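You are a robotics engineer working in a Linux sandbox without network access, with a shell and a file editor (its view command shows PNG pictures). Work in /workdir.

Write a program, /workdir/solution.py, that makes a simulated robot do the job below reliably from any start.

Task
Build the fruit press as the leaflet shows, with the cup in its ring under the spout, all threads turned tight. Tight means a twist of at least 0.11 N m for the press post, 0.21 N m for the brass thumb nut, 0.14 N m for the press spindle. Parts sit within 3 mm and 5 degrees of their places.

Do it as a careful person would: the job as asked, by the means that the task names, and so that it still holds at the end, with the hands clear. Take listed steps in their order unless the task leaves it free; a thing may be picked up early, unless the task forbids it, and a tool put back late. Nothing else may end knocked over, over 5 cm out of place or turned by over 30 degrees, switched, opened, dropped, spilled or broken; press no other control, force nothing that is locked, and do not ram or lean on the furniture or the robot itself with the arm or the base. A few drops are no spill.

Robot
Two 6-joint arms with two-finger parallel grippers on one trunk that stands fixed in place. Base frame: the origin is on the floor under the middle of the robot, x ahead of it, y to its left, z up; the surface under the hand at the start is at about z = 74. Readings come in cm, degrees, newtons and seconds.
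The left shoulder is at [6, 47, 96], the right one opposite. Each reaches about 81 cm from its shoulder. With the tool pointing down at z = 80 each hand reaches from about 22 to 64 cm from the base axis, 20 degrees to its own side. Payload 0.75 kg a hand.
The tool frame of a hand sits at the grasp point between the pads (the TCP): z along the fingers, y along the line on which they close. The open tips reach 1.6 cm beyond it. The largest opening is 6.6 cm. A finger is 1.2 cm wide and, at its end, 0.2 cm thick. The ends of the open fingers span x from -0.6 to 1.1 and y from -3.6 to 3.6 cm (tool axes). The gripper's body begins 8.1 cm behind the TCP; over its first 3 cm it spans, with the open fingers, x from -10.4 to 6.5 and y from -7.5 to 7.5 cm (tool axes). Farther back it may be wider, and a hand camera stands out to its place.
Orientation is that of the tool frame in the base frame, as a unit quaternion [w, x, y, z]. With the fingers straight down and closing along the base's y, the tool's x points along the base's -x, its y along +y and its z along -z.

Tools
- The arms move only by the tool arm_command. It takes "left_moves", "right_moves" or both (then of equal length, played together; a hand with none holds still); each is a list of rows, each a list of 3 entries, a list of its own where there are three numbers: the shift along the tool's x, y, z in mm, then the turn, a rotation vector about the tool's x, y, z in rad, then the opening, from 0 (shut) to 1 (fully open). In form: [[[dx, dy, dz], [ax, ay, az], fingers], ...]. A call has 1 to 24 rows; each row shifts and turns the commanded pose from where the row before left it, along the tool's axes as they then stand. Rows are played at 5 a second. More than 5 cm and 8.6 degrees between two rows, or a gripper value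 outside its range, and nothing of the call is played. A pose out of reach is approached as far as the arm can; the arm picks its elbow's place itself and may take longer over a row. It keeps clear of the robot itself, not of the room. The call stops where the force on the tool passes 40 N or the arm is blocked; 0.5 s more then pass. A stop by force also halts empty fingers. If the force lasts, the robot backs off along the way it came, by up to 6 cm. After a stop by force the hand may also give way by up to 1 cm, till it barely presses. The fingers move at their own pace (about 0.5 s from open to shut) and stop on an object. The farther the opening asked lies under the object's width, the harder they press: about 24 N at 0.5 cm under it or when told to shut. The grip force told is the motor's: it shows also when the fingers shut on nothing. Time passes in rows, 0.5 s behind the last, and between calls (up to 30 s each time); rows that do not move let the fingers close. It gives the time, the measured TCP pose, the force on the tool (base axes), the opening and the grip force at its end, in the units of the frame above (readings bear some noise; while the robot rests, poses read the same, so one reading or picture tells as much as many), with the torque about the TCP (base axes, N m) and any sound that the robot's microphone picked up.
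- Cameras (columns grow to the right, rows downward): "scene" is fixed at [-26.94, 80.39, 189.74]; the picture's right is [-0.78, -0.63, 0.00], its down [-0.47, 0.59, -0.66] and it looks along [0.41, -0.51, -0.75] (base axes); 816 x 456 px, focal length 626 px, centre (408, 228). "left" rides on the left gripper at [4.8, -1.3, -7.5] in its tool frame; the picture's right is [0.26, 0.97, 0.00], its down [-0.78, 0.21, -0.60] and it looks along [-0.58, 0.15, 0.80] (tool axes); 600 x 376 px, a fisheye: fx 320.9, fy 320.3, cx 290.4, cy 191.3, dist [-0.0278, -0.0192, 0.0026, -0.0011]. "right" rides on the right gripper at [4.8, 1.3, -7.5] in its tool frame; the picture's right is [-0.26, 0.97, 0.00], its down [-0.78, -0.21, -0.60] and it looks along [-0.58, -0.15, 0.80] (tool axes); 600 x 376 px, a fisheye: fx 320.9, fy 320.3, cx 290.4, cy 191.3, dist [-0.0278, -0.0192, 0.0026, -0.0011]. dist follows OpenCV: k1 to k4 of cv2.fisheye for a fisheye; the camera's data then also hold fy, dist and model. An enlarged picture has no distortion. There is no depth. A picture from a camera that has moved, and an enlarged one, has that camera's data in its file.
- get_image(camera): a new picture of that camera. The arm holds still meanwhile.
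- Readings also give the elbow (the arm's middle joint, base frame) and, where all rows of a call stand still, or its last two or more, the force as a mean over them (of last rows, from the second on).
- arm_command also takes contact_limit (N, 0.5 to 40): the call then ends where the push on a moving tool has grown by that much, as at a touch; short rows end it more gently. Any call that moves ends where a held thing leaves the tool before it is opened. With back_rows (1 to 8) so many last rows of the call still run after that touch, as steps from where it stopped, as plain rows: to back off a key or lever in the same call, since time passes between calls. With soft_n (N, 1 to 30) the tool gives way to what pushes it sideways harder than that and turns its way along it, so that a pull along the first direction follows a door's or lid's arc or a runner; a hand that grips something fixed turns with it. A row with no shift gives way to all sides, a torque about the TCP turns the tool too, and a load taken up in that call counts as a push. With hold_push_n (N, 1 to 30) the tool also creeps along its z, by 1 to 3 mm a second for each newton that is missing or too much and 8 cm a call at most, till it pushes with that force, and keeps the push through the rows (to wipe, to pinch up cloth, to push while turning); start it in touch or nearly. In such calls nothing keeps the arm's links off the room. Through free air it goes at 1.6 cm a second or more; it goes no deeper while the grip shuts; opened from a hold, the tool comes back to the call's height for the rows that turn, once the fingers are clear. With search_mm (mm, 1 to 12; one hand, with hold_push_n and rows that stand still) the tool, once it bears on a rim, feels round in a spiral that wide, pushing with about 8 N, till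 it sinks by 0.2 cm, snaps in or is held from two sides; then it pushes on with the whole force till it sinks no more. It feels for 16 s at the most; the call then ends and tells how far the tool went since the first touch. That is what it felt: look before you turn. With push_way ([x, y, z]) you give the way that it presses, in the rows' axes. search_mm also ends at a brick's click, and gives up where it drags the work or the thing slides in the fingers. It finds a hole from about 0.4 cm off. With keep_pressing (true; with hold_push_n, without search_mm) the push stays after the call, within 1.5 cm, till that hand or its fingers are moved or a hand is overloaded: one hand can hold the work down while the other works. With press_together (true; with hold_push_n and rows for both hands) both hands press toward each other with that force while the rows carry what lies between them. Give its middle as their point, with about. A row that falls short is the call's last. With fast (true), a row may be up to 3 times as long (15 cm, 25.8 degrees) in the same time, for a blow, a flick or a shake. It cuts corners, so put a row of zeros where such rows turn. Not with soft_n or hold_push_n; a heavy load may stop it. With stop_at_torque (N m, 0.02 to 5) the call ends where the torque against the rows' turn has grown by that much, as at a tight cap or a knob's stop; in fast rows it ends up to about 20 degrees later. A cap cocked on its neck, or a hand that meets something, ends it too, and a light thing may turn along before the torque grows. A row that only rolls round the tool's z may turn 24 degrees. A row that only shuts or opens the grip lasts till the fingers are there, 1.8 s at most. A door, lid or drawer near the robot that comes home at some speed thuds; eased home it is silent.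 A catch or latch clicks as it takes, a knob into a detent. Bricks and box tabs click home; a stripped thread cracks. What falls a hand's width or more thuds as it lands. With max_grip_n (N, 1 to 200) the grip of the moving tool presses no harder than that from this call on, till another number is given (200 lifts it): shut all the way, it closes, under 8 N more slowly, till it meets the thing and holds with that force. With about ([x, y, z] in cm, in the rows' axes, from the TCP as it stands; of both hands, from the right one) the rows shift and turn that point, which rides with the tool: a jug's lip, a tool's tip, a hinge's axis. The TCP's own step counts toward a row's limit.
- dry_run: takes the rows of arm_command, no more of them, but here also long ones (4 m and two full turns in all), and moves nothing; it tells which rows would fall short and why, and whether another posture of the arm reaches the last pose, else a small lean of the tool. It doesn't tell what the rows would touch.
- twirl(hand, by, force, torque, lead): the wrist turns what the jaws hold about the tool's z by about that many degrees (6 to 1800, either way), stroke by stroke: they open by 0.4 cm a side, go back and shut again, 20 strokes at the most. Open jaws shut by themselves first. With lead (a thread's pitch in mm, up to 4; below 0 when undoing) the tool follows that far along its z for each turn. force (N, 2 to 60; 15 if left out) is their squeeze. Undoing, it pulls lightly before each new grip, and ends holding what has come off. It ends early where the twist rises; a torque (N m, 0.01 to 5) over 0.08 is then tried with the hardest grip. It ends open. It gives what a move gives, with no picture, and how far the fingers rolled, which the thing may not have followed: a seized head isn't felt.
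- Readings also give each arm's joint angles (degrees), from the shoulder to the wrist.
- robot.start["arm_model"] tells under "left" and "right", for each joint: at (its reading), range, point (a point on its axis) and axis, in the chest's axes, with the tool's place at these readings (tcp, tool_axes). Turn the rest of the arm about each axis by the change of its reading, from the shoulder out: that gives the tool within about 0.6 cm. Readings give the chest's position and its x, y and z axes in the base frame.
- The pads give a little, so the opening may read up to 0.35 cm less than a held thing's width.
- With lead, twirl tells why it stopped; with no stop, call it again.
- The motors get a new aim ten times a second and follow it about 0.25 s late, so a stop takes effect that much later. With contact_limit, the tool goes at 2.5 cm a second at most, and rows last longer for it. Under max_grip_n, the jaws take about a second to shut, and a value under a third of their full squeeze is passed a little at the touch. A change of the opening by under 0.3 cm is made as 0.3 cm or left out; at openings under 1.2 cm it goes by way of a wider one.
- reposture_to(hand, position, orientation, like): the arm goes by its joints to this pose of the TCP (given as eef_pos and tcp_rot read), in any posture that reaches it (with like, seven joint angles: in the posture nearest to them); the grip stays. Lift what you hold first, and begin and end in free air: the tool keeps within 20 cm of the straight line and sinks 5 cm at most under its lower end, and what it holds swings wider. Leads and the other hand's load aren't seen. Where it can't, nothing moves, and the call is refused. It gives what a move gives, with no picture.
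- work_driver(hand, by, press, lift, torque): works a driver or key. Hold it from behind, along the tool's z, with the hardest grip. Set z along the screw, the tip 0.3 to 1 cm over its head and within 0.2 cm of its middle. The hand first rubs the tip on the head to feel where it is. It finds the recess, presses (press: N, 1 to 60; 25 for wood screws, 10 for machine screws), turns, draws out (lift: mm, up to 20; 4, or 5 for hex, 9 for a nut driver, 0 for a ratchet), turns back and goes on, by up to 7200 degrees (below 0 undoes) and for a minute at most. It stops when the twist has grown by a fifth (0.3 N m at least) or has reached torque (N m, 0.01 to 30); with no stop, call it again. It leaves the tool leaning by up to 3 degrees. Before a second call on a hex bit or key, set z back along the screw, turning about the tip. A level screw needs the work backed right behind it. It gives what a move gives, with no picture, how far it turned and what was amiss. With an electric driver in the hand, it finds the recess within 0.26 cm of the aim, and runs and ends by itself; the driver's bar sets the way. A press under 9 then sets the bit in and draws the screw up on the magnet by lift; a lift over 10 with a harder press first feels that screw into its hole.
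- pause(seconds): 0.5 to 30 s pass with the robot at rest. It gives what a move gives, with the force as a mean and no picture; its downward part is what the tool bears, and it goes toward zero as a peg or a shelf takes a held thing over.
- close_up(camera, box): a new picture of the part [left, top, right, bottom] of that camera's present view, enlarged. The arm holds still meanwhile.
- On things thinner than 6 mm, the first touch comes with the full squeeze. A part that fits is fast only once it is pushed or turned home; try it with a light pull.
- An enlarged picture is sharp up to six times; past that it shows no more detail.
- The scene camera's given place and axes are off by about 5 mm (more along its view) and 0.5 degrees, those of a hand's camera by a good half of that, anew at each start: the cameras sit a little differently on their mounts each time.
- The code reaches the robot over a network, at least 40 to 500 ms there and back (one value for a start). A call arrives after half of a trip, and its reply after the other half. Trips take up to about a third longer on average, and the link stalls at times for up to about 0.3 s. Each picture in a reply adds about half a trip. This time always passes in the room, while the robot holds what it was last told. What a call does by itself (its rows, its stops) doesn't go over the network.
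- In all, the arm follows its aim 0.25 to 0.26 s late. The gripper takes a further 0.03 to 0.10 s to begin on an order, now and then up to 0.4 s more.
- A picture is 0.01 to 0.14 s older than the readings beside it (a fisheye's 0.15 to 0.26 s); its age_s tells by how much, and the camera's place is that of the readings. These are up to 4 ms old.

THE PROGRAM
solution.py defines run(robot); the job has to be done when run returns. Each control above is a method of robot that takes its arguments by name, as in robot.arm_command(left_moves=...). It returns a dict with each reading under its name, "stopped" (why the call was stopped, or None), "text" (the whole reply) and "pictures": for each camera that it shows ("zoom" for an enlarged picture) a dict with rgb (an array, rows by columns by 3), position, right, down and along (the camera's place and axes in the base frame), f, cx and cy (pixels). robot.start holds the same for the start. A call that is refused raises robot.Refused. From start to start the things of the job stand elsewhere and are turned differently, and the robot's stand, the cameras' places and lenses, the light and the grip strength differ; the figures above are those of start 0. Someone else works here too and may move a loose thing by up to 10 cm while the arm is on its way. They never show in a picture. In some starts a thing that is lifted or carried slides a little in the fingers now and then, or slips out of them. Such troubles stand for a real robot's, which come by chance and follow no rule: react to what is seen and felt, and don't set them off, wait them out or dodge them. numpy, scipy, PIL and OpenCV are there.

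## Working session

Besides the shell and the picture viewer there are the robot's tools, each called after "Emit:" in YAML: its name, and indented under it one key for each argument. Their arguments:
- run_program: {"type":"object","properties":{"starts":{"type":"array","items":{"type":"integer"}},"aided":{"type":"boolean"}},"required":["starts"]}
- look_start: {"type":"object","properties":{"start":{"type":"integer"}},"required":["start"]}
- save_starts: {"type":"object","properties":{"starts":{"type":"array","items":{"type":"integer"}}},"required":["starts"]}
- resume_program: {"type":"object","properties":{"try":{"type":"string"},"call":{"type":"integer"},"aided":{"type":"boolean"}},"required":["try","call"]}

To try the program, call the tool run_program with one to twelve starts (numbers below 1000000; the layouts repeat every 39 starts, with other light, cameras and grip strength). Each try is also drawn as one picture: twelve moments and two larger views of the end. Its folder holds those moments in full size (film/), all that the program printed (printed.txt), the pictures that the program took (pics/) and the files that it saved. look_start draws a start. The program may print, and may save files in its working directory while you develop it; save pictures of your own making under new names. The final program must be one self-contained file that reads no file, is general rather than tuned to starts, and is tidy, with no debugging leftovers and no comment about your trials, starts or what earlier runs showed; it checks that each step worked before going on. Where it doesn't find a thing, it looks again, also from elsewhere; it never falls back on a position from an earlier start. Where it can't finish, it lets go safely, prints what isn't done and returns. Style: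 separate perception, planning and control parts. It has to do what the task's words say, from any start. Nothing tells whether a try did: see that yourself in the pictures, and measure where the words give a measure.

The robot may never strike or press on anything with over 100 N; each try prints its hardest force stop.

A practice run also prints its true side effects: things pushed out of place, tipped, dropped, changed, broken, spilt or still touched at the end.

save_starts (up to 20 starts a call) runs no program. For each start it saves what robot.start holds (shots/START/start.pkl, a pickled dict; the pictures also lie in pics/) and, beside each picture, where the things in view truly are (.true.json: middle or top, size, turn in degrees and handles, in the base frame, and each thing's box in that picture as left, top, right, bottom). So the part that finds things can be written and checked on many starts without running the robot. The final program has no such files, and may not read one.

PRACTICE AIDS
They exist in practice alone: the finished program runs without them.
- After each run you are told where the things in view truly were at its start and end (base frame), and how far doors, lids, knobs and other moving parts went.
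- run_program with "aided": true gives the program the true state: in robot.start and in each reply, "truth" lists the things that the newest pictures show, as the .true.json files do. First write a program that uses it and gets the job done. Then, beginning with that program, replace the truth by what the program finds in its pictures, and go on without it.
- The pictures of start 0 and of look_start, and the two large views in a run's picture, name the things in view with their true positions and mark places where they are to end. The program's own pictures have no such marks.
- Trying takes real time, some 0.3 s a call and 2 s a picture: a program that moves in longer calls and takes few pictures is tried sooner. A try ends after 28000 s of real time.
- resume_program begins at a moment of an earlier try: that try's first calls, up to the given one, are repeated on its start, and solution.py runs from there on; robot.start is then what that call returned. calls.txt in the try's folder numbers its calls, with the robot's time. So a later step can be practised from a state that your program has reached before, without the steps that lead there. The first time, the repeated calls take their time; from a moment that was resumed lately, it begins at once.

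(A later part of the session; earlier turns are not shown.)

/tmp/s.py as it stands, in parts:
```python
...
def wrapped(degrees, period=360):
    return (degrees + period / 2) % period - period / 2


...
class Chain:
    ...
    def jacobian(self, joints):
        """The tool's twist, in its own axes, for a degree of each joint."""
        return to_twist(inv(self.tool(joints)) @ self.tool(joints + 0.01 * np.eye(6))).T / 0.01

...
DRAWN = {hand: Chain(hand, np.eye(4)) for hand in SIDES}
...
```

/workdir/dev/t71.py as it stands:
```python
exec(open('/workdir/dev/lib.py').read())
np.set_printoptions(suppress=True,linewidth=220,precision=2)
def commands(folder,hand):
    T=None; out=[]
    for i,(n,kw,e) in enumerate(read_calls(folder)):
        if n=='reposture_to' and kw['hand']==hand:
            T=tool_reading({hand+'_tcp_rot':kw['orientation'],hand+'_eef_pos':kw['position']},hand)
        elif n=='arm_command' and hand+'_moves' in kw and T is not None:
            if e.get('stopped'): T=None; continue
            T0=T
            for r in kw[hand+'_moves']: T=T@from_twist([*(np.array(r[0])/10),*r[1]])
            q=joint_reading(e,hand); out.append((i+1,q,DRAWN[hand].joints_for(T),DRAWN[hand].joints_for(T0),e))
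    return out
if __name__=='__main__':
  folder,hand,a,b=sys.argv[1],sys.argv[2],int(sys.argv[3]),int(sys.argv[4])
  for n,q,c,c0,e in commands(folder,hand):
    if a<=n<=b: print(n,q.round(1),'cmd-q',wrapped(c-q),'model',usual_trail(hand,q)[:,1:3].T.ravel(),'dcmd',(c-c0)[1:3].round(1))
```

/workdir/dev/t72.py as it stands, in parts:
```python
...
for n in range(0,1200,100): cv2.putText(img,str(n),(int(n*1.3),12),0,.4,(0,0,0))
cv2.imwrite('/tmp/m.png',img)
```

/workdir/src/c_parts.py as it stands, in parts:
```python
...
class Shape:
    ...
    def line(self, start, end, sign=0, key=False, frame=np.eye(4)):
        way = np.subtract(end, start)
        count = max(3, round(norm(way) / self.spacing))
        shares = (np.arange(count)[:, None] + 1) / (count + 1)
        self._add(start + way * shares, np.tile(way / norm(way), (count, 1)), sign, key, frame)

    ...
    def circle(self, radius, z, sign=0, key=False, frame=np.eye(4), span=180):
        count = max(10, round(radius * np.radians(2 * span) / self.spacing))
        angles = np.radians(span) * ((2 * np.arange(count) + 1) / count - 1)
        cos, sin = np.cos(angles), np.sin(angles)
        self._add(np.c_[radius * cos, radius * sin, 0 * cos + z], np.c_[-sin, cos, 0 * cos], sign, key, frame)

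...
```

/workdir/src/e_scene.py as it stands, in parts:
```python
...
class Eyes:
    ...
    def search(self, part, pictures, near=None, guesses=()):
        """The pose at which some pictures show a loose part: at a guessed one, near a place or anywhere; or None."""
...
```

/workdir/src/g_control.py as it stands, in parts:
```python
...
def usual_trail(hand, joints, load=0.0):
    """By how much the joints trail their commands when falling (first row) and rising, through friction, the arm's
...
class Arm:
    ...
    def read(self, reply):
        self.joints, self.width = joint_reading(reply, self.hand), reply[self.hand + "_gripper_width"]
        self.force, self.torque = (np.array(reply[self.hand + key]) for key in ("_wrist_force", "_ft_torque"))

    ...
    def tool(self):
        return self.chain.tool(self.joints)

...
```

```bash
cd /workdir
for s in 77 61; do grep -n "crank\|push\|lean\|placed spindle\|led in" runs/038_start$s/notes.txt | sed -n '/led in/,$p' | cut -c1-170 | head -60; echo; done
```

```text
629:[915] led in at=[ -0.01   0.03  -0.04   0.05  -0.05 -43.95] force=[-6.8  3.9  1.2] torque=[-0.01  0.09  0.07]
635:[921] placed spindle off=[-0.    0.04  0.    0.37  0.02 -0.3 ] at=[ 0.02  0.03 19.26] yaw=-44.58
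636:[921] crank Crank(merit=np.float64(-38.5), hand='left', bearing=-32.32027993611934, tilt=25, swing=0, first=252.67972006388067, span=215) 
637:[924] push angle=26 lag=3.50 up=0.23 F=4.76
638:[925] push angle=58 lag=1.26 up=0.15 F=1.89
639:[926] push angle=90 lag=-0.23 up=0.25 F=-1.68
640:[927] push angle=107 lag=12.59 up=0.19 F=3.27
641:[928] push angle=148 lag=1.27 up=0.01 F=5.07
642:[929] push angle=177 lag=2.54 up=0.03 F=6.01
643:[930] push angle=209 lag=0.13 up=-0.05 F=4.14
644:[931] push angle=214 lag=0.72 up=-0.05 F=3.15
650:[935] placed spindle off=[-0.02 -0.01 -0.01  0.3   0.14  1.49] at=[ 0.04  0.04 19.05] yaw=-167.85
651:[938] push angle=28 lag=1.35 up=0.21 F=5.19
652:[939] push angle=55 lag=4.36 up=0.35 F=2.52
653:[940] push angle=84 lag=5.45 up=0.41 F=-1.22
654:[941] push angle=113 lag=6.48 up=0.29 F=2.16
655:[942] push angle=146 lag=3.96 up=-0.05 F=5.02
656:[943] push angle=176 lag=3.09 up=-0.06 F=5.91
657:[944] push angle=210 lag=-0.95 up=0.00 F=4.46
658:[945] push angle=214 lag=0.03 up=0.02 F=3.87
664:[949] placed spindle off=[-0.01 -0.02  0.01 -0.22 -0.11  2.52] at=[ 0.04  0.02 18.75] yaw=12.48
665:[952] push angle=28 lag=2.00 up=0.21 F=5.59
666:[953] push angle=55 lag=4.06 up=0.39 F=3.16
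667:[954] push angle=83 lag=6.55 up=0.42 F=-0.19
668:[955] push angle=114 lag=5.67 up=0.04 F=2.90
669:[956] push angle=140 lag=9.26 up=-0.01 F=5.43
670:[957] push angle=176 lag=3.09 up=-0.09 F=6.51
671:[958] push angle=209 lag=0.86 up=-0.00 F=4.06
672:[959] push angle=215 lag=-0.02 up=-0.01 F=4.11
678:[963] placed spindle off=[ 0.01 -0.01  0.01 -0.18 -0.08  0.75] at=[ 0.02  0.02 18.46] yaw=-169.34
679:[966] push angle=29 lag=0.67 up=0.17 F=5.05
680:[967] push angle=56 lag=3.50 up=0.41 F=2.69
681:[968] push angle=84 lag=5.27 up=0.40 F=-0.16
682:[969] push angle=117 lag=2.92 up=0.13 F=3.35
683:[970] push angle=145 lag=4.27 up=0.05 F=4.51
684:[971] push angle=177 lag=2.69 up=-0.09 F=6.19
685:[972] push angle=209 lag=0.18 up=-0.04 F=4.37
686:[973] push angle=213 lag=1.11 up=0.01 F=4.09
692:[977] placed spindle off=[-0.    0.01 -0.02  0.04  0.    1.56] at=[ 0.02  0.03 18.14] yaw=12.60
693:[980] push angle=27 lag=2.43 up=0.29 F=5.24
694:[981] push angle=57 lag=2.66 up=0.39 F=3.21
695:[982] push angle=86 lag=3.94 up=0.39 F=-0.71
696:[983] push angle=111 lag=8.07 up=0.30 F=2.03
697:[984] push angle=145 lag=4.58 up=-0.03 F=5.95
698:[985] push angle=176 lag=3.32 up=-0.08 F=6.20
699:[986] push angle=209 lag=0.24 up=-0.00 F=4.61
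700:[987] push angle=214 lag=0.90 up=-0.01 F=3.92
706:[991] placed spindle off=[ 0.01  0.01 -0.   -0.11  0.    2.6 ] at=[ 0.02  0.02 17.83] yaw=-166.56
707:[994] push angle=27 lag=2.11 up=0.28 F=5.69
708:[995] push angle=57 lag=2.83 up=0.39 F=2.90
709:[996] push angle=85 lag=4.90 up=0.42 F=-0.92
710:[997] push angle=117 lag=2.35 up=0.16 F=3.32
711:[998] push angle=140 lag=9.07 up=0.07 F=6.49
712:[999] push angle=176 lag=3.17 up=0.00 F=6.63
713:[1000] push angle=209 lag=0.71 up=0.01 F=4.28
714:[1001] push angle=213 lag=1.35 up=0.02 F=3.56
720:[1006] placed spindle off=[ 0.    0.01 -0.01 -0.16  0.01  1.68] at=[ 0.03  0.03 17.53] yaw=12.96
721:[1011] push angle=29 lag=0.88 up=0.29 F=3.92
722:[1012] push angle=57 lag=2.83 up=0.39 F=2.76
723:[1013] push angle=86 lag=3.84 up=0.39 F=-1.01

636:[992] led in at=[ 0.19  0.14  0.04  0.62 -0.85 -9.95] force=[3.9 2.9 1.3] torque=[0.06 0.12 0.02]
642:[999] placed spindle off=[ 0.03  0.   -0.   -0.02 -0.18 -0.02] at=[ 0.02  0.01 19.26] yaw=19.86
643:[999] crank Crank(merit=np.float64(-64.9), hand='right', bearing=40.22430809762157, tilt=45, swing=0.12, first=325.2243080976216, span=235) 
644:[1005] push angle=27 lag=2.44 up=0.10 F=5.78
645:[1006] push angle=57 lag=2.39 up=0.10 F=3.32
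646:[1007] push angle=87 lag=2.41 up=0.23 F=-1.42
647:[1008] push angle=109 lag=10.46 up=0.19 F=3.90
648:[1009] push angle=145 lag=4.40 up=0.01 F=6.45
649:[1010] push angle=179 lag=0.82 up=-0.04 F=6.50
650:[1011] push angle=210 lag=-0.00 up=-0.05 F=3.63
651:[1012] push angle=233 lag=1.64 up=0.02 F=1.32
657:[1017] placed spindle off=[ 0.   -0.01  0.01  0.03 -0.32  0.01] at=[ 0.02  0.01 19.04] yaw=-115.99
658:[1020] push angle=28 lag=1.88 up=0.08 F=5.55
659:[1021] push angle=55 lag=4.73 up=0.21 F=3.40
660:[1022] push angle=83 lag=6.18 up=0.20 F=-0.33
661:[1023] push angle=108 lag=11.14 up=0.16 F=4.77
662:[1024] push angle=147 lag=2.37 up=-0.02 F=6.10
663:[1025] push angle=180 lag=-0.25 up=0.00 F=5.03
664:[1026] push angle=211 lag=-1.45 up=0.07 F=4.24
665:[1027] push angle=233 lag=1.59 up=0.02 F=1.48
671:[1031] placed spindle off=[ 0.03  0.02  0.02 -0.13  0.08 -0.07] at=[ 0.01  0.05 18.76] yaw=63.89
672:[1034] push angle=28 lag=1.44 up=0.07 F=6.13
673:[1035] push angle=55 lag=4.26 up=0.11 F=3.16
674:[1036] push angle=86 lag=3.97 up=0.16 F=0.02
675:[1037] push angle=110 lag=9.08 up=0.08 F=3.15
676:[1038] push angle=147 lag=2.77 up=0.01 F=4.75
677:[1039] push angle=179 lag=0.91 up=0.06 F=5.81
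678:[1040] push angle=210 lag=-0.44 up=-0.02 F=4.12
679:[1041] push angle=232 lag=2.00 up=-0.04 F=2.32
685:[1045] placed spindle off=[-0.02 -0.01 -0.   -0.06  0.09  0.52] at=[ 0.01  0.06 18.46] yaw=-115.11
686:[1048] push angle=28 lag=1.97 up=0.13 F=6.14
687:[1049] push angle=55 lag=4.72 up=0.30 F=2.46
688:[1050] push angle=81 lag=8.61 up=0.22 F=0.71
689:[1051] push angle=105 lag=14.04 up=0.12 F=3.51
690:[1052] push angle=148 lag=1.49 up=0.02 F=2.46
691:[1053] push angle=179 lag=0.61 up=-0.01 F=4.16
692:[1054] push angle=210 lag=-0.84 up=-0.01 F=3.41
693:[1055] push angle=234 lag=0.71 up=0.05 F=2.58
699:[1059] placed spindle off=[ 0.01  0.01 -0.    0.07 -0.07  0.55] at=[ 0.01  0.08 18.15] yaw=63.63
700:[1062] push angle=28 lag=1.23 up=0.21 F=4.89
701:[1063] push angle=58 lag=1.98 up=0.21 F=2.52
702:[1064] push angle=82 lag=7.03 up=0.16 F=0.18
703:[1065] push angle=103 lag=16.50 up=0.13 F=4.36
704:[1066] lean beyond=1.25 went=0.62 up=-0.35 F=7.40 force=[-6.9 -9.3  0.3] radius=2.83
705:[1067] lean beyond=1.60 went=2.60 up=-0.59 F=7.33 force=[-7.2 -9.3 -1.1] radius=2.60
706:[1068] lean beyond=1.95 went=3.33 up=-0.60 F=12.32 force=[-14.8 -16.3  -0.6] radius=2.56
707:[1069] lean beyond=2.30 went=3.12 up=-0.61 F=15.70 force=[-19.  -20.8   0.4] radius=2.53
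708:[1070] lean beyond=2.65 went=3.69 up=-0.61 F=16.60 force=[-19.3 -21.8   3.1] radius=2.50
709:[1071] lean beyond=3.00 went=3.99 up=-0.62 F=19.62 force=[-25.  -26.3   4.1] radius=2.48
715:[1076] placed spindle off=[ 0.03  0.    0.01  0.03 -0.42 -7.17] at=[ 0.05  0.09 18.08] yaw=2.83
716:[1079] push angle=35 lag=-0.51 up=0.06 F=5.77
717:[1080] push angle=64 lag=0.95 up=0.03 F=2.36
718:[1081] push angle=91 lag=3.75 up=0.10 F=-1.22
719:[1082] push angle=118 lag=6.63 up=0.12 F=3.95
720:[1083] push angle=154 lag=0.53 up=0.10 F=6.02
721:[1084] push angle=182 lag=2.55 up=-0.06 F=5.20
722:[1085] push angle=215 lag=-0.12 up=-0.02 F=3.59
723:[1086] push angle=234 lag=0.46 up=0.01 F=1.99
729:[1090] placed spindle off=[ 0.02 -0.02 -0.02 -0.2  -0.2   0.43] at=[ 0.02  0.08 17.86] yaw=-116.75
730:[1093] push angle=28 lag=1.43 up=0.03 F=5.90
```

```bash
cd /workdir; for s in 77 61 73 63; do echo == $s; grep "placed spindle\|trouble" runs/038_start$s/notes.txt | sed 's/off=.*at=/ /' | cut -c1-70 | sed -n 6,20p | tr '\n' ';' | sed 's/placed spindle//g'; echo; done; grep -A45 "^\[1016\]" runs/038_start77/notes.txt | grep -v "anchor\|measure\|side view" | cut -c1-130 | head -60
```

```text
== 77
[963]   [ 0.02  0.02 18.46] yaw=-169.34;[977]   [ 0.02  0.03 18.14] yaw=12.60;[991]   [ 0.02  0.02 17.83] yaw=-166.56;[1006]   [ 0.03  0.03 17.53] yaw=12.96;[1023]   [ 0.02  0.02 17.23] yaw=-167.17;[1054]   [ 0.03  0.02 16.93] yaw=14.87;[1078]   [ 0.05  0.05 16.93] yaw=4.20;[1099]   [ 0.06  0.05 16.89] yaw=0.33;[1123]   [ 0.05  0.05 16.91] yaw=0.45;[1144]   [ 0.04  0.05 16.88] yaw=0.28;[1165]   [ 0.05  0.05 16.9 ] yaw=0.36;[1186]   [ 0.05  0.06 16.88] yaw=0.46;[1186] trouble the spindle does not get tight ;[1211]   [ 0.06  0.05 16.89] yaw=0.16;[1232]   [ 0.05  0.05 16.89] yaw=0.32;
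== 61
[1076]   [ 0.05  0.09 18.08] yaw=2.83;[1090]   [ 0.02  0.08 17.86] yaw=-116.75;[1104]   [ 0.01  0.08 17.57] yaw=65.26;[1118]   [ 0.01  0.09 17.25] yaw=-114.59;[1148]   [ 0.01  0.08 16.97] yaw=65.04;[1170]   [ 0.03  0.11 16.91] yaw=42.93;[1193]   [ 0.03  0.12 16.92] yaw=40.24;[1216]   [ 0.04  0.13 16.91] yaw=37.45;[1240]   [ 0.04  0.14 16.92] yaw=36.74;[1264]   [ 0.04  0.13 16.92] yaw=35.17;[1264] trouble the spindle does not get tight ;[1292]   [ 0.04  0.12 16.91] yaw=35.05;[1316]   [ 0.04  0.12 16.91] yaw=33.67;[1340]   [ 0.04  0.12 16.9 ] yaw=30.72;[1364]   [ 0.04  0.11 16.91] yaw=30.48;
== 73
[884]   [ 0.08 -0.06 18.08] yaw=157.28;[901]   [ 0.07 -0.06 17.78] yaw=-21.41;[918]   [ 0.08 -0.05 17.47] yaw=156.72;[935]   [ 0.07 -0.05 17.18] yaw=-22.65;[966]   [ 0.06 -0.07 16.9 ] yaw=165.09;[988]   [ 0.06 -0.04 16.92] yaw=150.39;[1008]   [ 0.05 -0.16 16.97] yaw=150.44;[1027]   [ 0.03 -0.2  16.96] yaw=150.42;[1047]   [ 0.04 -0.21 16.99] yaw=150.31;[1067]   [ 0.04 -0.18 16.95] yaw=149.98;[1086]   [ 0.03 -0.16 16.94] yaw=150.15;[1086] trouble the spindle does not get tight ;[1109]   [ 0.03 -0.14 16.95] yaw=150.34;[1129]   [ 0.03 -0.12 16.93] yaw=150.51;[1149]   [ 0.04 -0.11 16.93] yaw=150.42;
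== 63
[1340]   [ 0.01 -0.01 18.19] yaw=174.57;[1354]   [ 0.01  0.   17.91] yaw=-5.87;[1368]   [ 0.    0.01 17.59] yaw=175.58;[1382]   [ 0.01  0.01 17.31] yaw=-5.15;[1410]   [ 0.    0.01 16.99] yaw=175.64;[1430]   [ 0.01  0.01 16.97] yaw=162.80;[1450]   [ 0.   -0.02 16.96] yaw=160.28;[1471]   [-0.02 -0.04 16.95] yaw=160.82;[1495]   [-0.01 -0.03 16.95] yaw=158.89;[1516]   [ 0.   -0.03 16.94] yaw=156.40;[1540]   [-0.02 -0.02 16.95] yaw=156.94;[1540] trouble the spindle does not get tight ;[1565]   [-0.02 -0.03 16.94] yaw=155.87;[1588]   [-0.03 -0.02 16.94] yaw=156.61;[1609]   [-0.03 -0.02 16.93] yaw=155.07;
[1016] push angle=177 lag=2.50 up=-0.02 F=6.81
[1017] push angle=209 lag=0.93 up=0.02 F=4.65
[1018] push angle=213 lag=1.98 up=0.02 F=4.05
[1023] placed spindle off=[ 0.01  0.    0.01 -0.11 -0.05  0.92] at=[ 0.02  0.02 17.23] yaw=-167.17
[1028] push angle=8 lag=1.18 up=0.20 F=5.82
[1029] push angle=18 lag=1.16 up=0.13 F=4.94
[1030] push angle=28 lag=1.31 up=0.19 F=4.21
[1031] push angle=38 lag=1.65 up=0.27 F=5.09
[1032] push angle=47 lag=2.74 up=0.31 F=3.53
[1033] push angle=58 lag=1.72 up=0.34 F=3.10
[1034] push angle=65 lag=4.53 up=0.32 F=1.56
[1035] push angle=74 lag=5.42 up=0.31 F=1.48
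[1036] push angle=84 lag=5.49 up=0.29 F=-0.23
[1037] push angle=96 lag=3.87 up=0.28 F=-1.79
[1038] push angle=104 lag=5.29 up=0.26 F=2.51
[1039] push angle=113 lag=6.64 up=0.01 F=2.31
[1040] push angle=121 lag=8.76 up=0.03 F=6.09
[1041] push angle=133 lag=6.99 up=-0.01 F=3.92
[1042] push angle=143 lag=6.49 up=-0.04 F=5.83
[1043] push angle=155 lag=4.04 up=0.00 F=5.05
[1044] push angle=168 lag=1.62 up=-0.03 F=6.18
[1045] push angle=177 lag=2.98 up=-0.05 F=5.94
[1046] push angle=188 lag=1.63 up=-0.07 F=6.35
[1047] push angle=198 lag=1.85 up=-0.09 F=5.86
[1048] push angle=207 lag=2.90 up=-0.10 F=7.73
[1049] push angle=211 lag=3.37 up=-0.10 F=7.68
[1054] placed spindle off=[ 0.01 -0.   -0.   -0.24  0.    1.56] at=[ 0.03  0.02 16.93] yaw=14.87
[1059] push angle=7 lag=2.24 up=0.22 F=6.04
[1060] push angle=18 lag=1.00 up=0.10 F=5.93
[1061] push angle=27 lag=2.85 up=0.24 F=5.34
[1062] push angle=34 lag=5.33 up=0.41 F=8.42
[1063] push angle=41 lag=8.19 up=0.54 F=8.09
[1064] push angle=46 lag=13.87 up=0.65 F=8.25
[1065] push angle=51 lag=18.36 up=0.77 F=8.08
[1066] lean beyond=1.36 went=6.56 up=0.26 F=5.68 force=[ 4.7 -6.3  2.3] radius=4.18
[1067] lean beyond=1.71 went=9.49 up=0.36 F=5.67 force=[ 4.  -6.2 -0.1] radius=4.24
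```

```bash
cd /workdir; f(){ awk -v a=$2 -v b=$3 -F'[][]' '$2>=a && $2<=b' runs/038_start$1/notes.txt | grep -v "anchor\|measure\|side view" | cut -c1-115; }; f 77 1066 1099; echo; f 61 1162 1193; echo; f 73 975 1008; echo; f 63 1418 1450; for s in 55 58 53 44 67; do grep "crank Crank" runs/038_start$s/notes.txt | cut -c1-150; grep "lean beyond" runs/038_start$s/notes.txt | tail -3; done
```

```text
[1066] lean beyond=1.36 went=6.56 up=0.26 F=5.68 force=[ 4.7 -6.3  2.3] radius=4.18
[1067] lean beyond=1.71 went=9.49 up=0.36 F=5.67 force=[ 4.  -6.2 -0.1] radius=4.24
[1068] lean beyond=2.06 went=10.90 up=0.39 F=6.37 force=[ 4.8 -7.   2.3] radius=4.29
[1069] lean beyond=2.41 went=11.82 up=0.40 F=7.77 force=[ 3.9 -8.3  0.7] radius=4.35
[1070] lean beyond=2.76 went=13.15 up=0.40 F=6.92 force=[ 4.3 -7.5  1.3] radius=4.39
[1071] lean beyond=3.11 went=15.97 up=0.27 F=7.03 force=[ 1.  -7.2  2.3] radius=4.61
[1072] lean beyond=3.46 went=16.81 up=0.18 F=4.55 force=[-1.5 -4.4  4.3] radius=4.67
[1078] placed spindle off=[ 0.01  0.04  0.06  0.26 -0.16 28.02] at=[ 0.05  0.05 16.93] yaw=4.20
[1081] push angle=9 lag=0.09 up=0.27 F=6.87
[1082] push angle=19 lag=0.30 up=0.29 F=6.09
[1083] push angle=28 lag=1.04 up=0.33 F=5.19
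[1084] push angle=38 lag=1.81 up=0.37 F=3.89
[1085] push angle=43 lag=6.70 up=0.48 F=5.85
[1086] push angle=48 lag=11.61 up=0.65 F=6.83
[1087] push angle=51 lag=18.19 up=0.72 F=8.11
[1088] lean beyond=1.35 went=5.80 up=0.31 F=5.68 force=[ 4.6 -6.3  1.8] radius=4.10
[1089] lean beyond=1.70 went=7.02 up=0.36 F=7.30 force=[ 5.1 -8.   1.6] radius=4.11
[1090] lean beyond=2.05 went=9.10 up=0.32 F=7.08 force=[ 5.3 -7.8  0.8] radius=4.21
[1091] lean beyond=2.40 went=11.34 up=0.40 F=7.22 force=[ 4.2 -7.8  2.8] radius=4.29
[1092] lean beyond=2.75 went=12.57 up=0.35 F=5.09 force=[-3.4 -4.7  9.3] radius=4.33
[1093] lean beyond=3.10 went=14.10 up=0.37 F=8.21 force=[ 3.4 -8.7  0.9] radius=4.38
[1094] lean beyond=3.45 went=16.62 up=0.39 F=8.87 force=[ 3.7 -9.4  1.9] radius=4.46
[1099] placed spindle off=[ 0.01 -0.    0.   -0.02 -0.07 23.86] at=[ 0.06  0.05 16.89] yaw=0.33

[1162] lean beyond=2.14 went=5.95 up=0.00 F=3.85 force=[6.1 0.9 1. ] radius=3.91
[1163] lean beyond=2.49 went=5.64 up=-0.01 F=3.28 force=[ 0.1 -4.7  5.5] radius=3.92
[1164] lean beyond=2.84 went=8.64 up=-0.45 F=3.91 force=[ 1.9 -3.7  4.1] radius=3.91
[1165] lean beyond=3.19 went=10.59 up=-0.49 F=5.50 force=[ 7.8  0.3 -3.7] radius=3.95
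[1170] placed spindle off=[ 0.03  0.01 -0.01  0.03 -0.43  5.94] at=[ 0.03  0.11 16.91] yaw=42.93
[1173] push angle=9 lag=0.75 up=0.13 F=6.15
[1174] push angle=19 lag=0.93 up=0.15 F=6.63
[1175] push angle=29 lag=0.61 up=0.16 F=6.50
[1176] push angle=37 lag=2.24 up=0.05 F=4.39
[1177] push angle=47 lag=2.36 up=0.10 F=3.40
[1178] push angle=58 lag=1.67 up=0.09 F=2.18
[1179] push angle=68 lag=1.88 up=0.08 F=0.40
[1180] push angle=74 lag=5.74 up=0.18 F=0.99
[1181] push angle=75 lag=14.35 up=0.22 F=1.54
[1182] push angle=76 lag=23.15 up=0.23 F=1.97
[1183] lean beyond=1.63 went=-0.31 up=0.02 F=2.88 force=[6.1 1.4 1.6] radius=3.71
[1184] lean beyond=1.98 went=0.86 up=-0.19 F=4.13 force=[-2.1 -7.2 -0.2] radius=3.78
[1185] lean beyond=2.33 went=-0.25 up=-0.21 F=3.64 force=[ 0.8 -4.1  4.3] radius=3.71
[1186] lean beyond=2.68 went=-0.19 up=-0.32 F=5.52 force=[ 3.  -4.7  4. ] radius=3.73
[1187] lean beyond=3.03 went=1.39 up=-0.47 F=6.03 force=[ -4.8 -12.   -0.5] radius=3.78
[1188] lean beyond=3.38 went=2.91 up=-0.45 F=5.18 force=[ 4.  -3.4 -1.8] radius=3.72
[1193] placed spindle off=[ 0.01  0.01  0.02  0.01 -0.23  2.07] at=[ 0.03  0.12 16.92] yaw=40.24

[975] push angle=34 lag=15.44 up=0.10 F=5.75
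[976] push angle=39 lag=20.86 up=0.15 F=6.55
[977] lean beyond=1.50 went=1.03 up=-0.00 F=6.35 force=[  4.9 -11.1   1.3] radius=3.71
[978] lean beyond=1.85 went=1.58 up=0.02 F=6.90 force=[  3.2 -10.6   0.9] radius=3.70
[979] lean beyond=2.20 went=2.90 up=0.03 F=6.82 force=[-1.  -7.6  4. ] radius=3.69
[980] lean beyond=2.55 went=4.33 up=0.02 F=7.51 force=[-2.5 -7.4  6.7] radius=3.64
[981] lean beyond=2.90 went=4.48 up=0.01 F=8.33 force=[-1.2 -9.3  9.8] radius=3.65
[982] lean beyond=3.25 went=4.61 up=0.01 F=11.22 force=[  2.7 -15.5   1.8] radius=3.69
[988] placed spindle off=[ 0.01 -0.03  0.06  0.06  0.01  8.43] at=[ 0.06 -0.04 16.92] yaw=150.39
[991] push angle=8 lag=1.70 up=-0.01 F=3.89
[992] push angle=18 lag=1.29 up=0.01 F=3.06
[993] push angle=28 lag=1.48 up=-0.05 F=2.49
[994] push angle=38 lag=1.31 up=0.05 F=0.84
[995] push angle=42 lag=7.65 up=0.03 F=2.57
[996] push angle=42 lag=17.59 up=0.06 F=4.99
[997] lean beyond=1.31 went=-0.09 up=0.00 F=5.81 force=[ 2.1 -9.   1.4] radius=3.56
[998] lean beyond=1.66 went=-0.09 up=0.02 F=6.30 force=[ 1.3 -9.   0.8] radius=3.56
[999] lean beyond=2.01 went=-0.10 up=0.02 F=6.95 force=[-3.1 -6.4  3.8] radius=3.57
[1000] lean beyond=2.36 went=-0.17 up=0.02 F=6.93 force=[-1. -8. 10.] radius=3.57
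[1001] lean beyond=2.71 went=-0.13 up=0.02 F=9.13 force=[-2.4 -9.7  8.1] radius=3.57
[1002] lean beyond=3.06 went=-0.18 up=0.02 F=9.82 force=[  2.5 -14.4   2.2] radius=3.60
[1003] lean beyond=3.41 went=-0.27 up=0.03 F=11.14 force=[ -3.5 -11.4   8.3] radius=3.57
[1008] placed spindle off=[-0.06  0.1   0.06 -0.19 -0.22  7.69] at=[ 0.05 -0.16 16.97] yaw=150.44

[1418] push angle=44 lag=15.11 up=0.59 F=4.01
[1419] push angle=48 lag=21.65 up=0.53 F=5.35
[1420] lean beyond=1.55 went=4.13 up=0.14 F=4.22 force=[ 4.1 -6.3  0.8] radius=4.22
[1421] lean beyond=1.90 went=6.60 up=0.14 F=3.19 force=[ 0.1 -3.5  0.1] radius=4.33
[1422] lean beyond=2.25 went=6.40 up=0.08 F=3.37 force=[-3.7 -2.1  7.1] radius=4.26
[1423] lean beyond=2.60 went=8.77 up=0.12 F=6.34 force=[ 2.9 -8.1 -0.6] radius=4.36
[1424] lean beyond=2.95 went=9.98 up=-0.07 F=4.19 force=[-2.  -3.7  5. ] radius=4.46
[1425] lean beyond=3.30 went=9.87 up=-0.08 F=3.31 force=[-8.3 -0.1  7.1] radius=4.42
[1430] placed spindle off=[-0.01  0.01  0.03  0.09 -0.04 15.35] at=[ 0.01  0.01 16.97] yaw=162.80
[1433] push angle=10 lag=-0.17 up=0.17 F=5.71
[1434] push angle=19 lag=0.38 up=0.17 F=4.72
[1435] push angle=30 lag=-0.04 up=0.12 F=2.94
[1436] push angle=39 lag=0.44 up=0.17 F=3.42
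[1437] push angle=42 lag=7.13 up=0.26 F=4.08
[1438] push angle=45 lag=14.98 up=0.24 F=4.49
[1439] push angle=49 lag=20.34 up=0.32 F=4.97
[1440] lean beyond=1.47 went=3.65 up=0.18 F=3.59 force=[ 3.5 -5.5  1.3] radius=4.12
[1441] lean beyond=1.82 went=4.79 up=0.25 F=5.98 force=[ 3.  -7.9  0.5] radius=4.18
[1442] lean beyond=2.17 went=5.01 up=0.14 F=4.17 force=[-3.5 -3.   3.1] radius=4.21
[1443] lean beyond=2.52 went=5.45 up=0.08 F=3.82 force=[-4.  -2.4  6.6] radius=4.24
[1444] lean beyond=2.87 went=5.55 up=0.05 F=4.83 force=[-3.1 -3.9  6.8] radius=4.26
[1445] lean beyond=3.22 went=8.72 up=0.07 F=6.85 force=[ 2.  -8.4  1.5] radius=4.33
[1450] placed spindle off=[-0.01  0.02  0.01  0.24  0.08 13.12] at=[ 0.   -0.02 16.96] yaw=160.28
[941] crank Crank(merit=np.float64(-37.0), hand='left', bearing=-39.80435450879543, tilt=25, swing=0, first=230.19564549120457, span=215) 
[1072] lean beyond=2.34 went=4.47 up=0.15 F=14.89 force=[-19.7  11.1   5.8] radius=2.50
[1073] lean beyond=2.69 went=6.98 up=0.11 F=16.94 force=[-22.3  12.3   8. ] radius=2.46
[1074] lean beyond=3.04 went=10.69 up=0.09 F=18.76 force=[-25.   14.5   8.4] radius=2.39
[948] crank Crank(merit=np.float64(-43.5), hand='right', bearing=43.02417039004541, tilt=30, swing=0, first=328.0241703900454, span=215) 
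[1012] crank Crank(merit=np.float64(-79.30723952548465), hand='left', bearing=-40.199900193210155, tilt=45, swing=0.12, first=254.80009980678983, span
[1022] crank Crank(merit=np.float64(-64.9), hand='right', bearing=46.30028192447881, tilt=45, swing=0.12, first=331.3002819244788, span=235) 
[1179] lean beyond=1.29 went=-3.57 up=-0.63 F=9.34 force=[ -7.  -10.8  -1.4] radius=2.65
[1180] lean beyond=1.64 went=-2.77 up=-0.73 F=12.21 force=[ -9.6 -14.2  -0.2] radius=2.53
[1181] lean beyond=1.99 went=-1.82 up=-0.74 F=18.03 force=[-17.  -21.5   1.3] radius=2.50
[955] crank Crank(merit=np.float64(-64.9), hand='right', bearing=46.04125762505168, tilt=45, swing=0.12, first=331.0412576250517, span=235) 
```

```bash
cd /workdir; export OMP_NUM_THREADS=1 OPENBLAS_NUM_THREADS=1; cat > dev/t73.py <<'E'
exec(open('/workdir/dev/t71.py').read().split("if __name__")[0])
def torques(hand,q,e):
    T=DRAWN[hand].tool(q); J=DRAWN[hand].jacobian(q)*57.296
    return J[:3].T@(T[:3,:3].T@e[hand+'_wrist_force'])+J[3:].T@(T[:3,:3].T@e[hand+'_ft_torque'])*100
for spec in sys.argv[1:]:
    f,hand,a,b=spec.split(':')
    print(spec)
    for n,q,c,c0,e in commands('runs/'+f,hand):
        if int(a)<=n<=int(b):
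            d=wrapped(c-q)-usual_trail(hand,q).mean(0)
            print(n,'defl',d.round(1),'tau',(-torques(hand,q,e)).round(0),'F',e[hand+'_wrist_force'],'M',e[hand+'_ft_torque'])
    print('q',q.round(0))
E
python dev/t73.py 038_start73:left:993:1003 038_start55:left:1068:1074 038_start61:right:1179:1188 038_start61:right:1065:1071
```

```text
038_start73:left:993:1003
993 defl [-0.1 -0.8  0.4 -0.1 -0.1  0. ] tau [-16. -27. 133.  -8. 115.   3.] F [4.2, -4.6, 0.1] M [0.07, 0.06, -0.03]
994 defl [-0.1 -0.7  0.4 -0.1 -0.3 -0.1] tau [  3. -10. 121.  -2.  96.   1.] F [3.8, -3.6, 0.4] M [0.05, 0.07, -0.01]
995 defl [-0.6 -0.8  0.5 -0.2 -0.2 -0. ] tau [-82.  21. 174. -40. 120.  -0.] F [3.4, -5.9, 1.2] M [0.07, 0.06, 0.0]
996 defl [-1.2 -0.8  0.7 -0.8  0.1  0.1] tau [-180.   48.  228.  -88.  152.   -3.] F [2.8, -8.5, 1.8] M [0.03, 0.02, 0.03]
997 defl [-1.7 -0.8  0.7 -0.9 -0.2 -0.3] tau [-217.   30.  213. -105.  148.   -4.] F [2.1, -9.0, 1.4] M [0.03, 0.03, 0.04]
998 defl [-2.2 -0.5  0.5 -0.8  0.2  0. ] tau [-236.    7.  184. -110.  139.   -9.] F [1.3, -9.0, 0.8] M [0.06, -0.02, 0.09]
999 defl [-2.7  0.7  0.6 -0.8  0.2 -0.2] tau [-295.  171.  170. -131.   50.   -5.] F [-3.1, -6.4, 3.8] M [0.0, -0.13, 0.05]
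1000 defl [-2.6  0.7  0.7 -1.2  0.2 -0.3] tau [-281.  412.  386. -135.   73.   -5.] F [-1.0, -8.0, 10.0] M [0.18, 0.04, 0.04]
1001 defl [-3.   0.7  0.9 -1.5  0.2 -0.3] tau [-374.  332.  338. -176.   82.  -10.] F [-2.4, -9.7, 8.1] M [0.15, 0.0, 0.09]
1002 defl [-3.5 -0.5  0.7 -1.6  0.4 -0. ] tau [-375.   45.  321. -180.  220.   -5.] F [2.5, -14.4, 2.2] M [0.08, 0.06, 0.04]
1003 defl [-3.8  0.8  0.8 -1.8  0.3 -0.1] tau [-463.  356.  368. -214.  104.   -8.] F [-3.5, -11.4, 8.3] M [0.06, -0.13, 0.08]
q [ 13. -24.  91.   1. 103.  -1.]
038_start55:left:1068:1074
1068 defl [-1.1  0.8 -0.1  0.1 -0.3  0.1] tau [-106.   40. -164.  -27. -130.   -0.] F [-7.4, 3.6, -0.1] M [-0.05, -0.14, 0.03]
1069 defl [-1.2  1.2 -0.4  0.2 -0.6 -0.4] tau [ -91.  169. -147.  -23. -175.   -1.] F [-9.5, 5.7, 2.2] M [0.02, -0.05, 0.03]
1070 defl [-1.4  1.4 -0.8 -0.4 -0.5  0. ] tau [-124.  209. -193.  -42. -236.   -4.] F [-12.1, 7.1, 3.0] M [0.05, 0.14, 0.02]
1071 defl [-1.7  1.4 -0.5 -0.5 -1.   0.2] tau [-160.  290. -212.  -50. -280.   -3.] F [-15.0, 8.7, 4.1] M [0.03, 0.08, 0.02]
1072 defl [-2.   1.5 -0.6 -0.3 -1.3 -0. ] tau [-220.  415. -245.  -64. -351.   -3.] F [-19.7, 11.1, 5.8] M [0.02, -0.02, 0.05]
1073 defl [-2.1  1.6 -0.7 -0.5 -1.6 -0.2] tau [-261.  522. -246.  -74. -412.   -0.] F [-22.3, 12.3, 8.0] M [0.21, 0.18, 0.02]
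1074 defl [-2.3  1.7 -0.8 -0.6 -1.8  0.2] tau [-259.  578. -283.  -69. -454.    2.] F [-25.0, 14.5, 8.4] M [0.12, 0.01, 0.02]
q [ 14. -23.  90.  -0. 103.  -0.]
038_start61:right:1179:1188
1179 defl [ 0.1 -1.1  0.9  0.  -0.5  0.3] tau [-52. -81.  88. -11.  69.   1.] F [4.6, 4.7, -0.8] M [-0.04, 0.08, 0.04]
1180 defl [ 0.4 -0.8  0.5  0.2 -0.3  0.2] tau [ 35. -68.  90.  10.  72.   5.] F [5.1, 3.4, -0.7] M [-0.06, 0.0, 0.02]
1181 defl [ 0.8 -0.8  0.6  0.5 -0.3 -0. ] tau [ 78. -16. 102.  14.  63.   3.] F [4.8, 2.2, 0.2] M [-0.07, 0.09, 0.05]
1182 defl [ 1.4 -0.7  0.3  0.   0.1  0.3] tau [113.  21. 159.  19.  92.   0.] F [6.1, 2.6, 0.8] M [-0.03, 0.06, 0.02]
1183 defl [ 1.6 -0.5  0.2  0.1  0.2  0.4] tau [170.  70. 174.  28.  86.   0.] F [6.1, 1.4, 1.6] M [-0.04, 0.1, 0.03]
1184 defl [ 1.8  1.  -0.6  0.5  0.2  0.2] tau [ 263.   23. -124.   43.  -81.    3.] F [-2.1, -7.2, -0.2] M [0.08, -0.12, 0.03]
1185 defl [ 2.2  1.   0.3  0.8 -0.  -0.2] tau [226. 259. 129.  34.  11.  -1.] F [0.8, -4.1, 4.3] M [-0.05, 0.18, 0.05]
1186 defl [2.5 0.9 0.3 0.3 0.5 0.1] tau [341. 256. 162.  57.  41.   1.] F [3.0, -4.7, 4.0] M [0.05, 0.0, 0.06]
1187 defl [ 2.7  0.8 -0.5  0.7 -0.2  0.2] tau [ 378.   13. -251.   56. -169.    5.] F [-4.8, -12.0, -0.5] M [0.1, -0.04, 0.13]
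1188 defl [ 3.  -0.8  0.2  0.7 -0.4  0.3] tau [ 312. -110.  -56.   57.  -19.   11.] F [4.0, -3.4, -1.8] M [0.0, -0.07, 0.11]
q [ 12. -23.  92.  -1. 102.  -1.]
038_start61:right:1065:1071
1065 defl [ 0.9  1.  -0.5  0.3  0.3 -0. ] tau [ 144.   21. -102.   17.  -72.   -6.] F [-2.5, -5.1, -0.2] M [0.09, -0.04, -0.04]
1066 defl [ 1.   1.  -0.9  0.1 -0.1  0.2] tau [ 159.   66. -210.   20. -164.   -1.] F [-6.9, -9.3, 0.3] M [0.0, 0.03, 0.01]
1067 defl [ 1.2  0.8 -0.8  0.1 -0.6  0.1] tau [ 152.  -28. -279.   24. -191.    3.] F [-7.2, -9.3, -1.1] M [-0.1, -0.01, -0.04]
1068 defl [ 1.3  0.8 -0.7  0.8 -1.3 -0.9] tau [ 169.   50. -451.    8. -328.   -3.] F [-14.8, -16.3, -0.6] M [0.02, 0.04, -0.01]
1069 defl [ 1.7  1.  -0.7  0.4 -1.7 -0.4] tau [ 210.  137. -525.   26. -407.    5.] F [-19.0, -20.8, 0.4] M [-0.07, -0.03, 0.0]
1070 defl [ 2.   1.2 -0.9  0.7 -1.9 -0.5] tau [ 261.  281. -454.   41. -420.    2.] F [-19.3, -21.8, 3.1] M [-0.32, 0.15, -0.15]
1071 defl [ 2.2  1.4 -1.1  0.3 -2.2 -0.9] tau [ 235.  381. -540.   21. -504.   -4.] F [-25.0, -26.3, 4.1] M [-0.18, 0.18, -0.1]
q [ 12. -23.  92.  -1. 102.  -1.]
```

```bash
cd /workdir; export OMP_NUM_THREADS=1 OPENBLAS_NUM_THREADS=1; cat > dev/t74.py <<'E'
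exec(open('/workdir/dev/t73.py').read().split("for spec in")[0])
import re
D=[];T=[];S=[]
for k,f in enumerate(sorted(glob.glob('runs/038_start*'))):
    notes=open(f+'/notes.txt').read()
    ns={int(x) for x in re.findall(r'\[(\d+)\] (?:lean|push) ',notes)}
    m=re.search(r"hand='(\w+)', bearing",notes)
    if not m: continue
    for n,q,c,c0,e in commands(f,m[1]):
        if n in ns and not np.isnan(c).any(): D.append(wrapped(c-q)-usual_trail(m[1],q).mean(0)); T.append(-torques(m[1],q,e)); S.append(k)
D,T,S=map(np.array,(D,T,S)); pickle.dump((D,T,S),open('/tmp/dt.pkl','wb'))
img=np.full((800,1500,3),255,np.uint8); rng=np.random.default_rng(1); cols=rng.integers(0,220,(20,3)).tolist()
for j in range(6):
    x0,y0=250+500*(j%3),200+400*(j//3)
    cv2.line(img,(x0-240,y0),(x0+240,y0),(0,0,0)); cv2.line(img,(x0,y0-190),(x0,y0+190),(0,0,0)); cv2.putText(img,'j%d (50px/deg, 0.28px/Ncm)'%j,(x0-240,y0-170),0,.5,(0,0,0))
    for d,t,s in zip(D[:,j],T[:,j],S): cv2.circle(img,(int(x0+50*d),int(y0-.28*t)),1,cols[s],-1)
cv2.imwrite('/tmp/m.png',img)
E
python dev/t74.py
```

```text
(no output)
```

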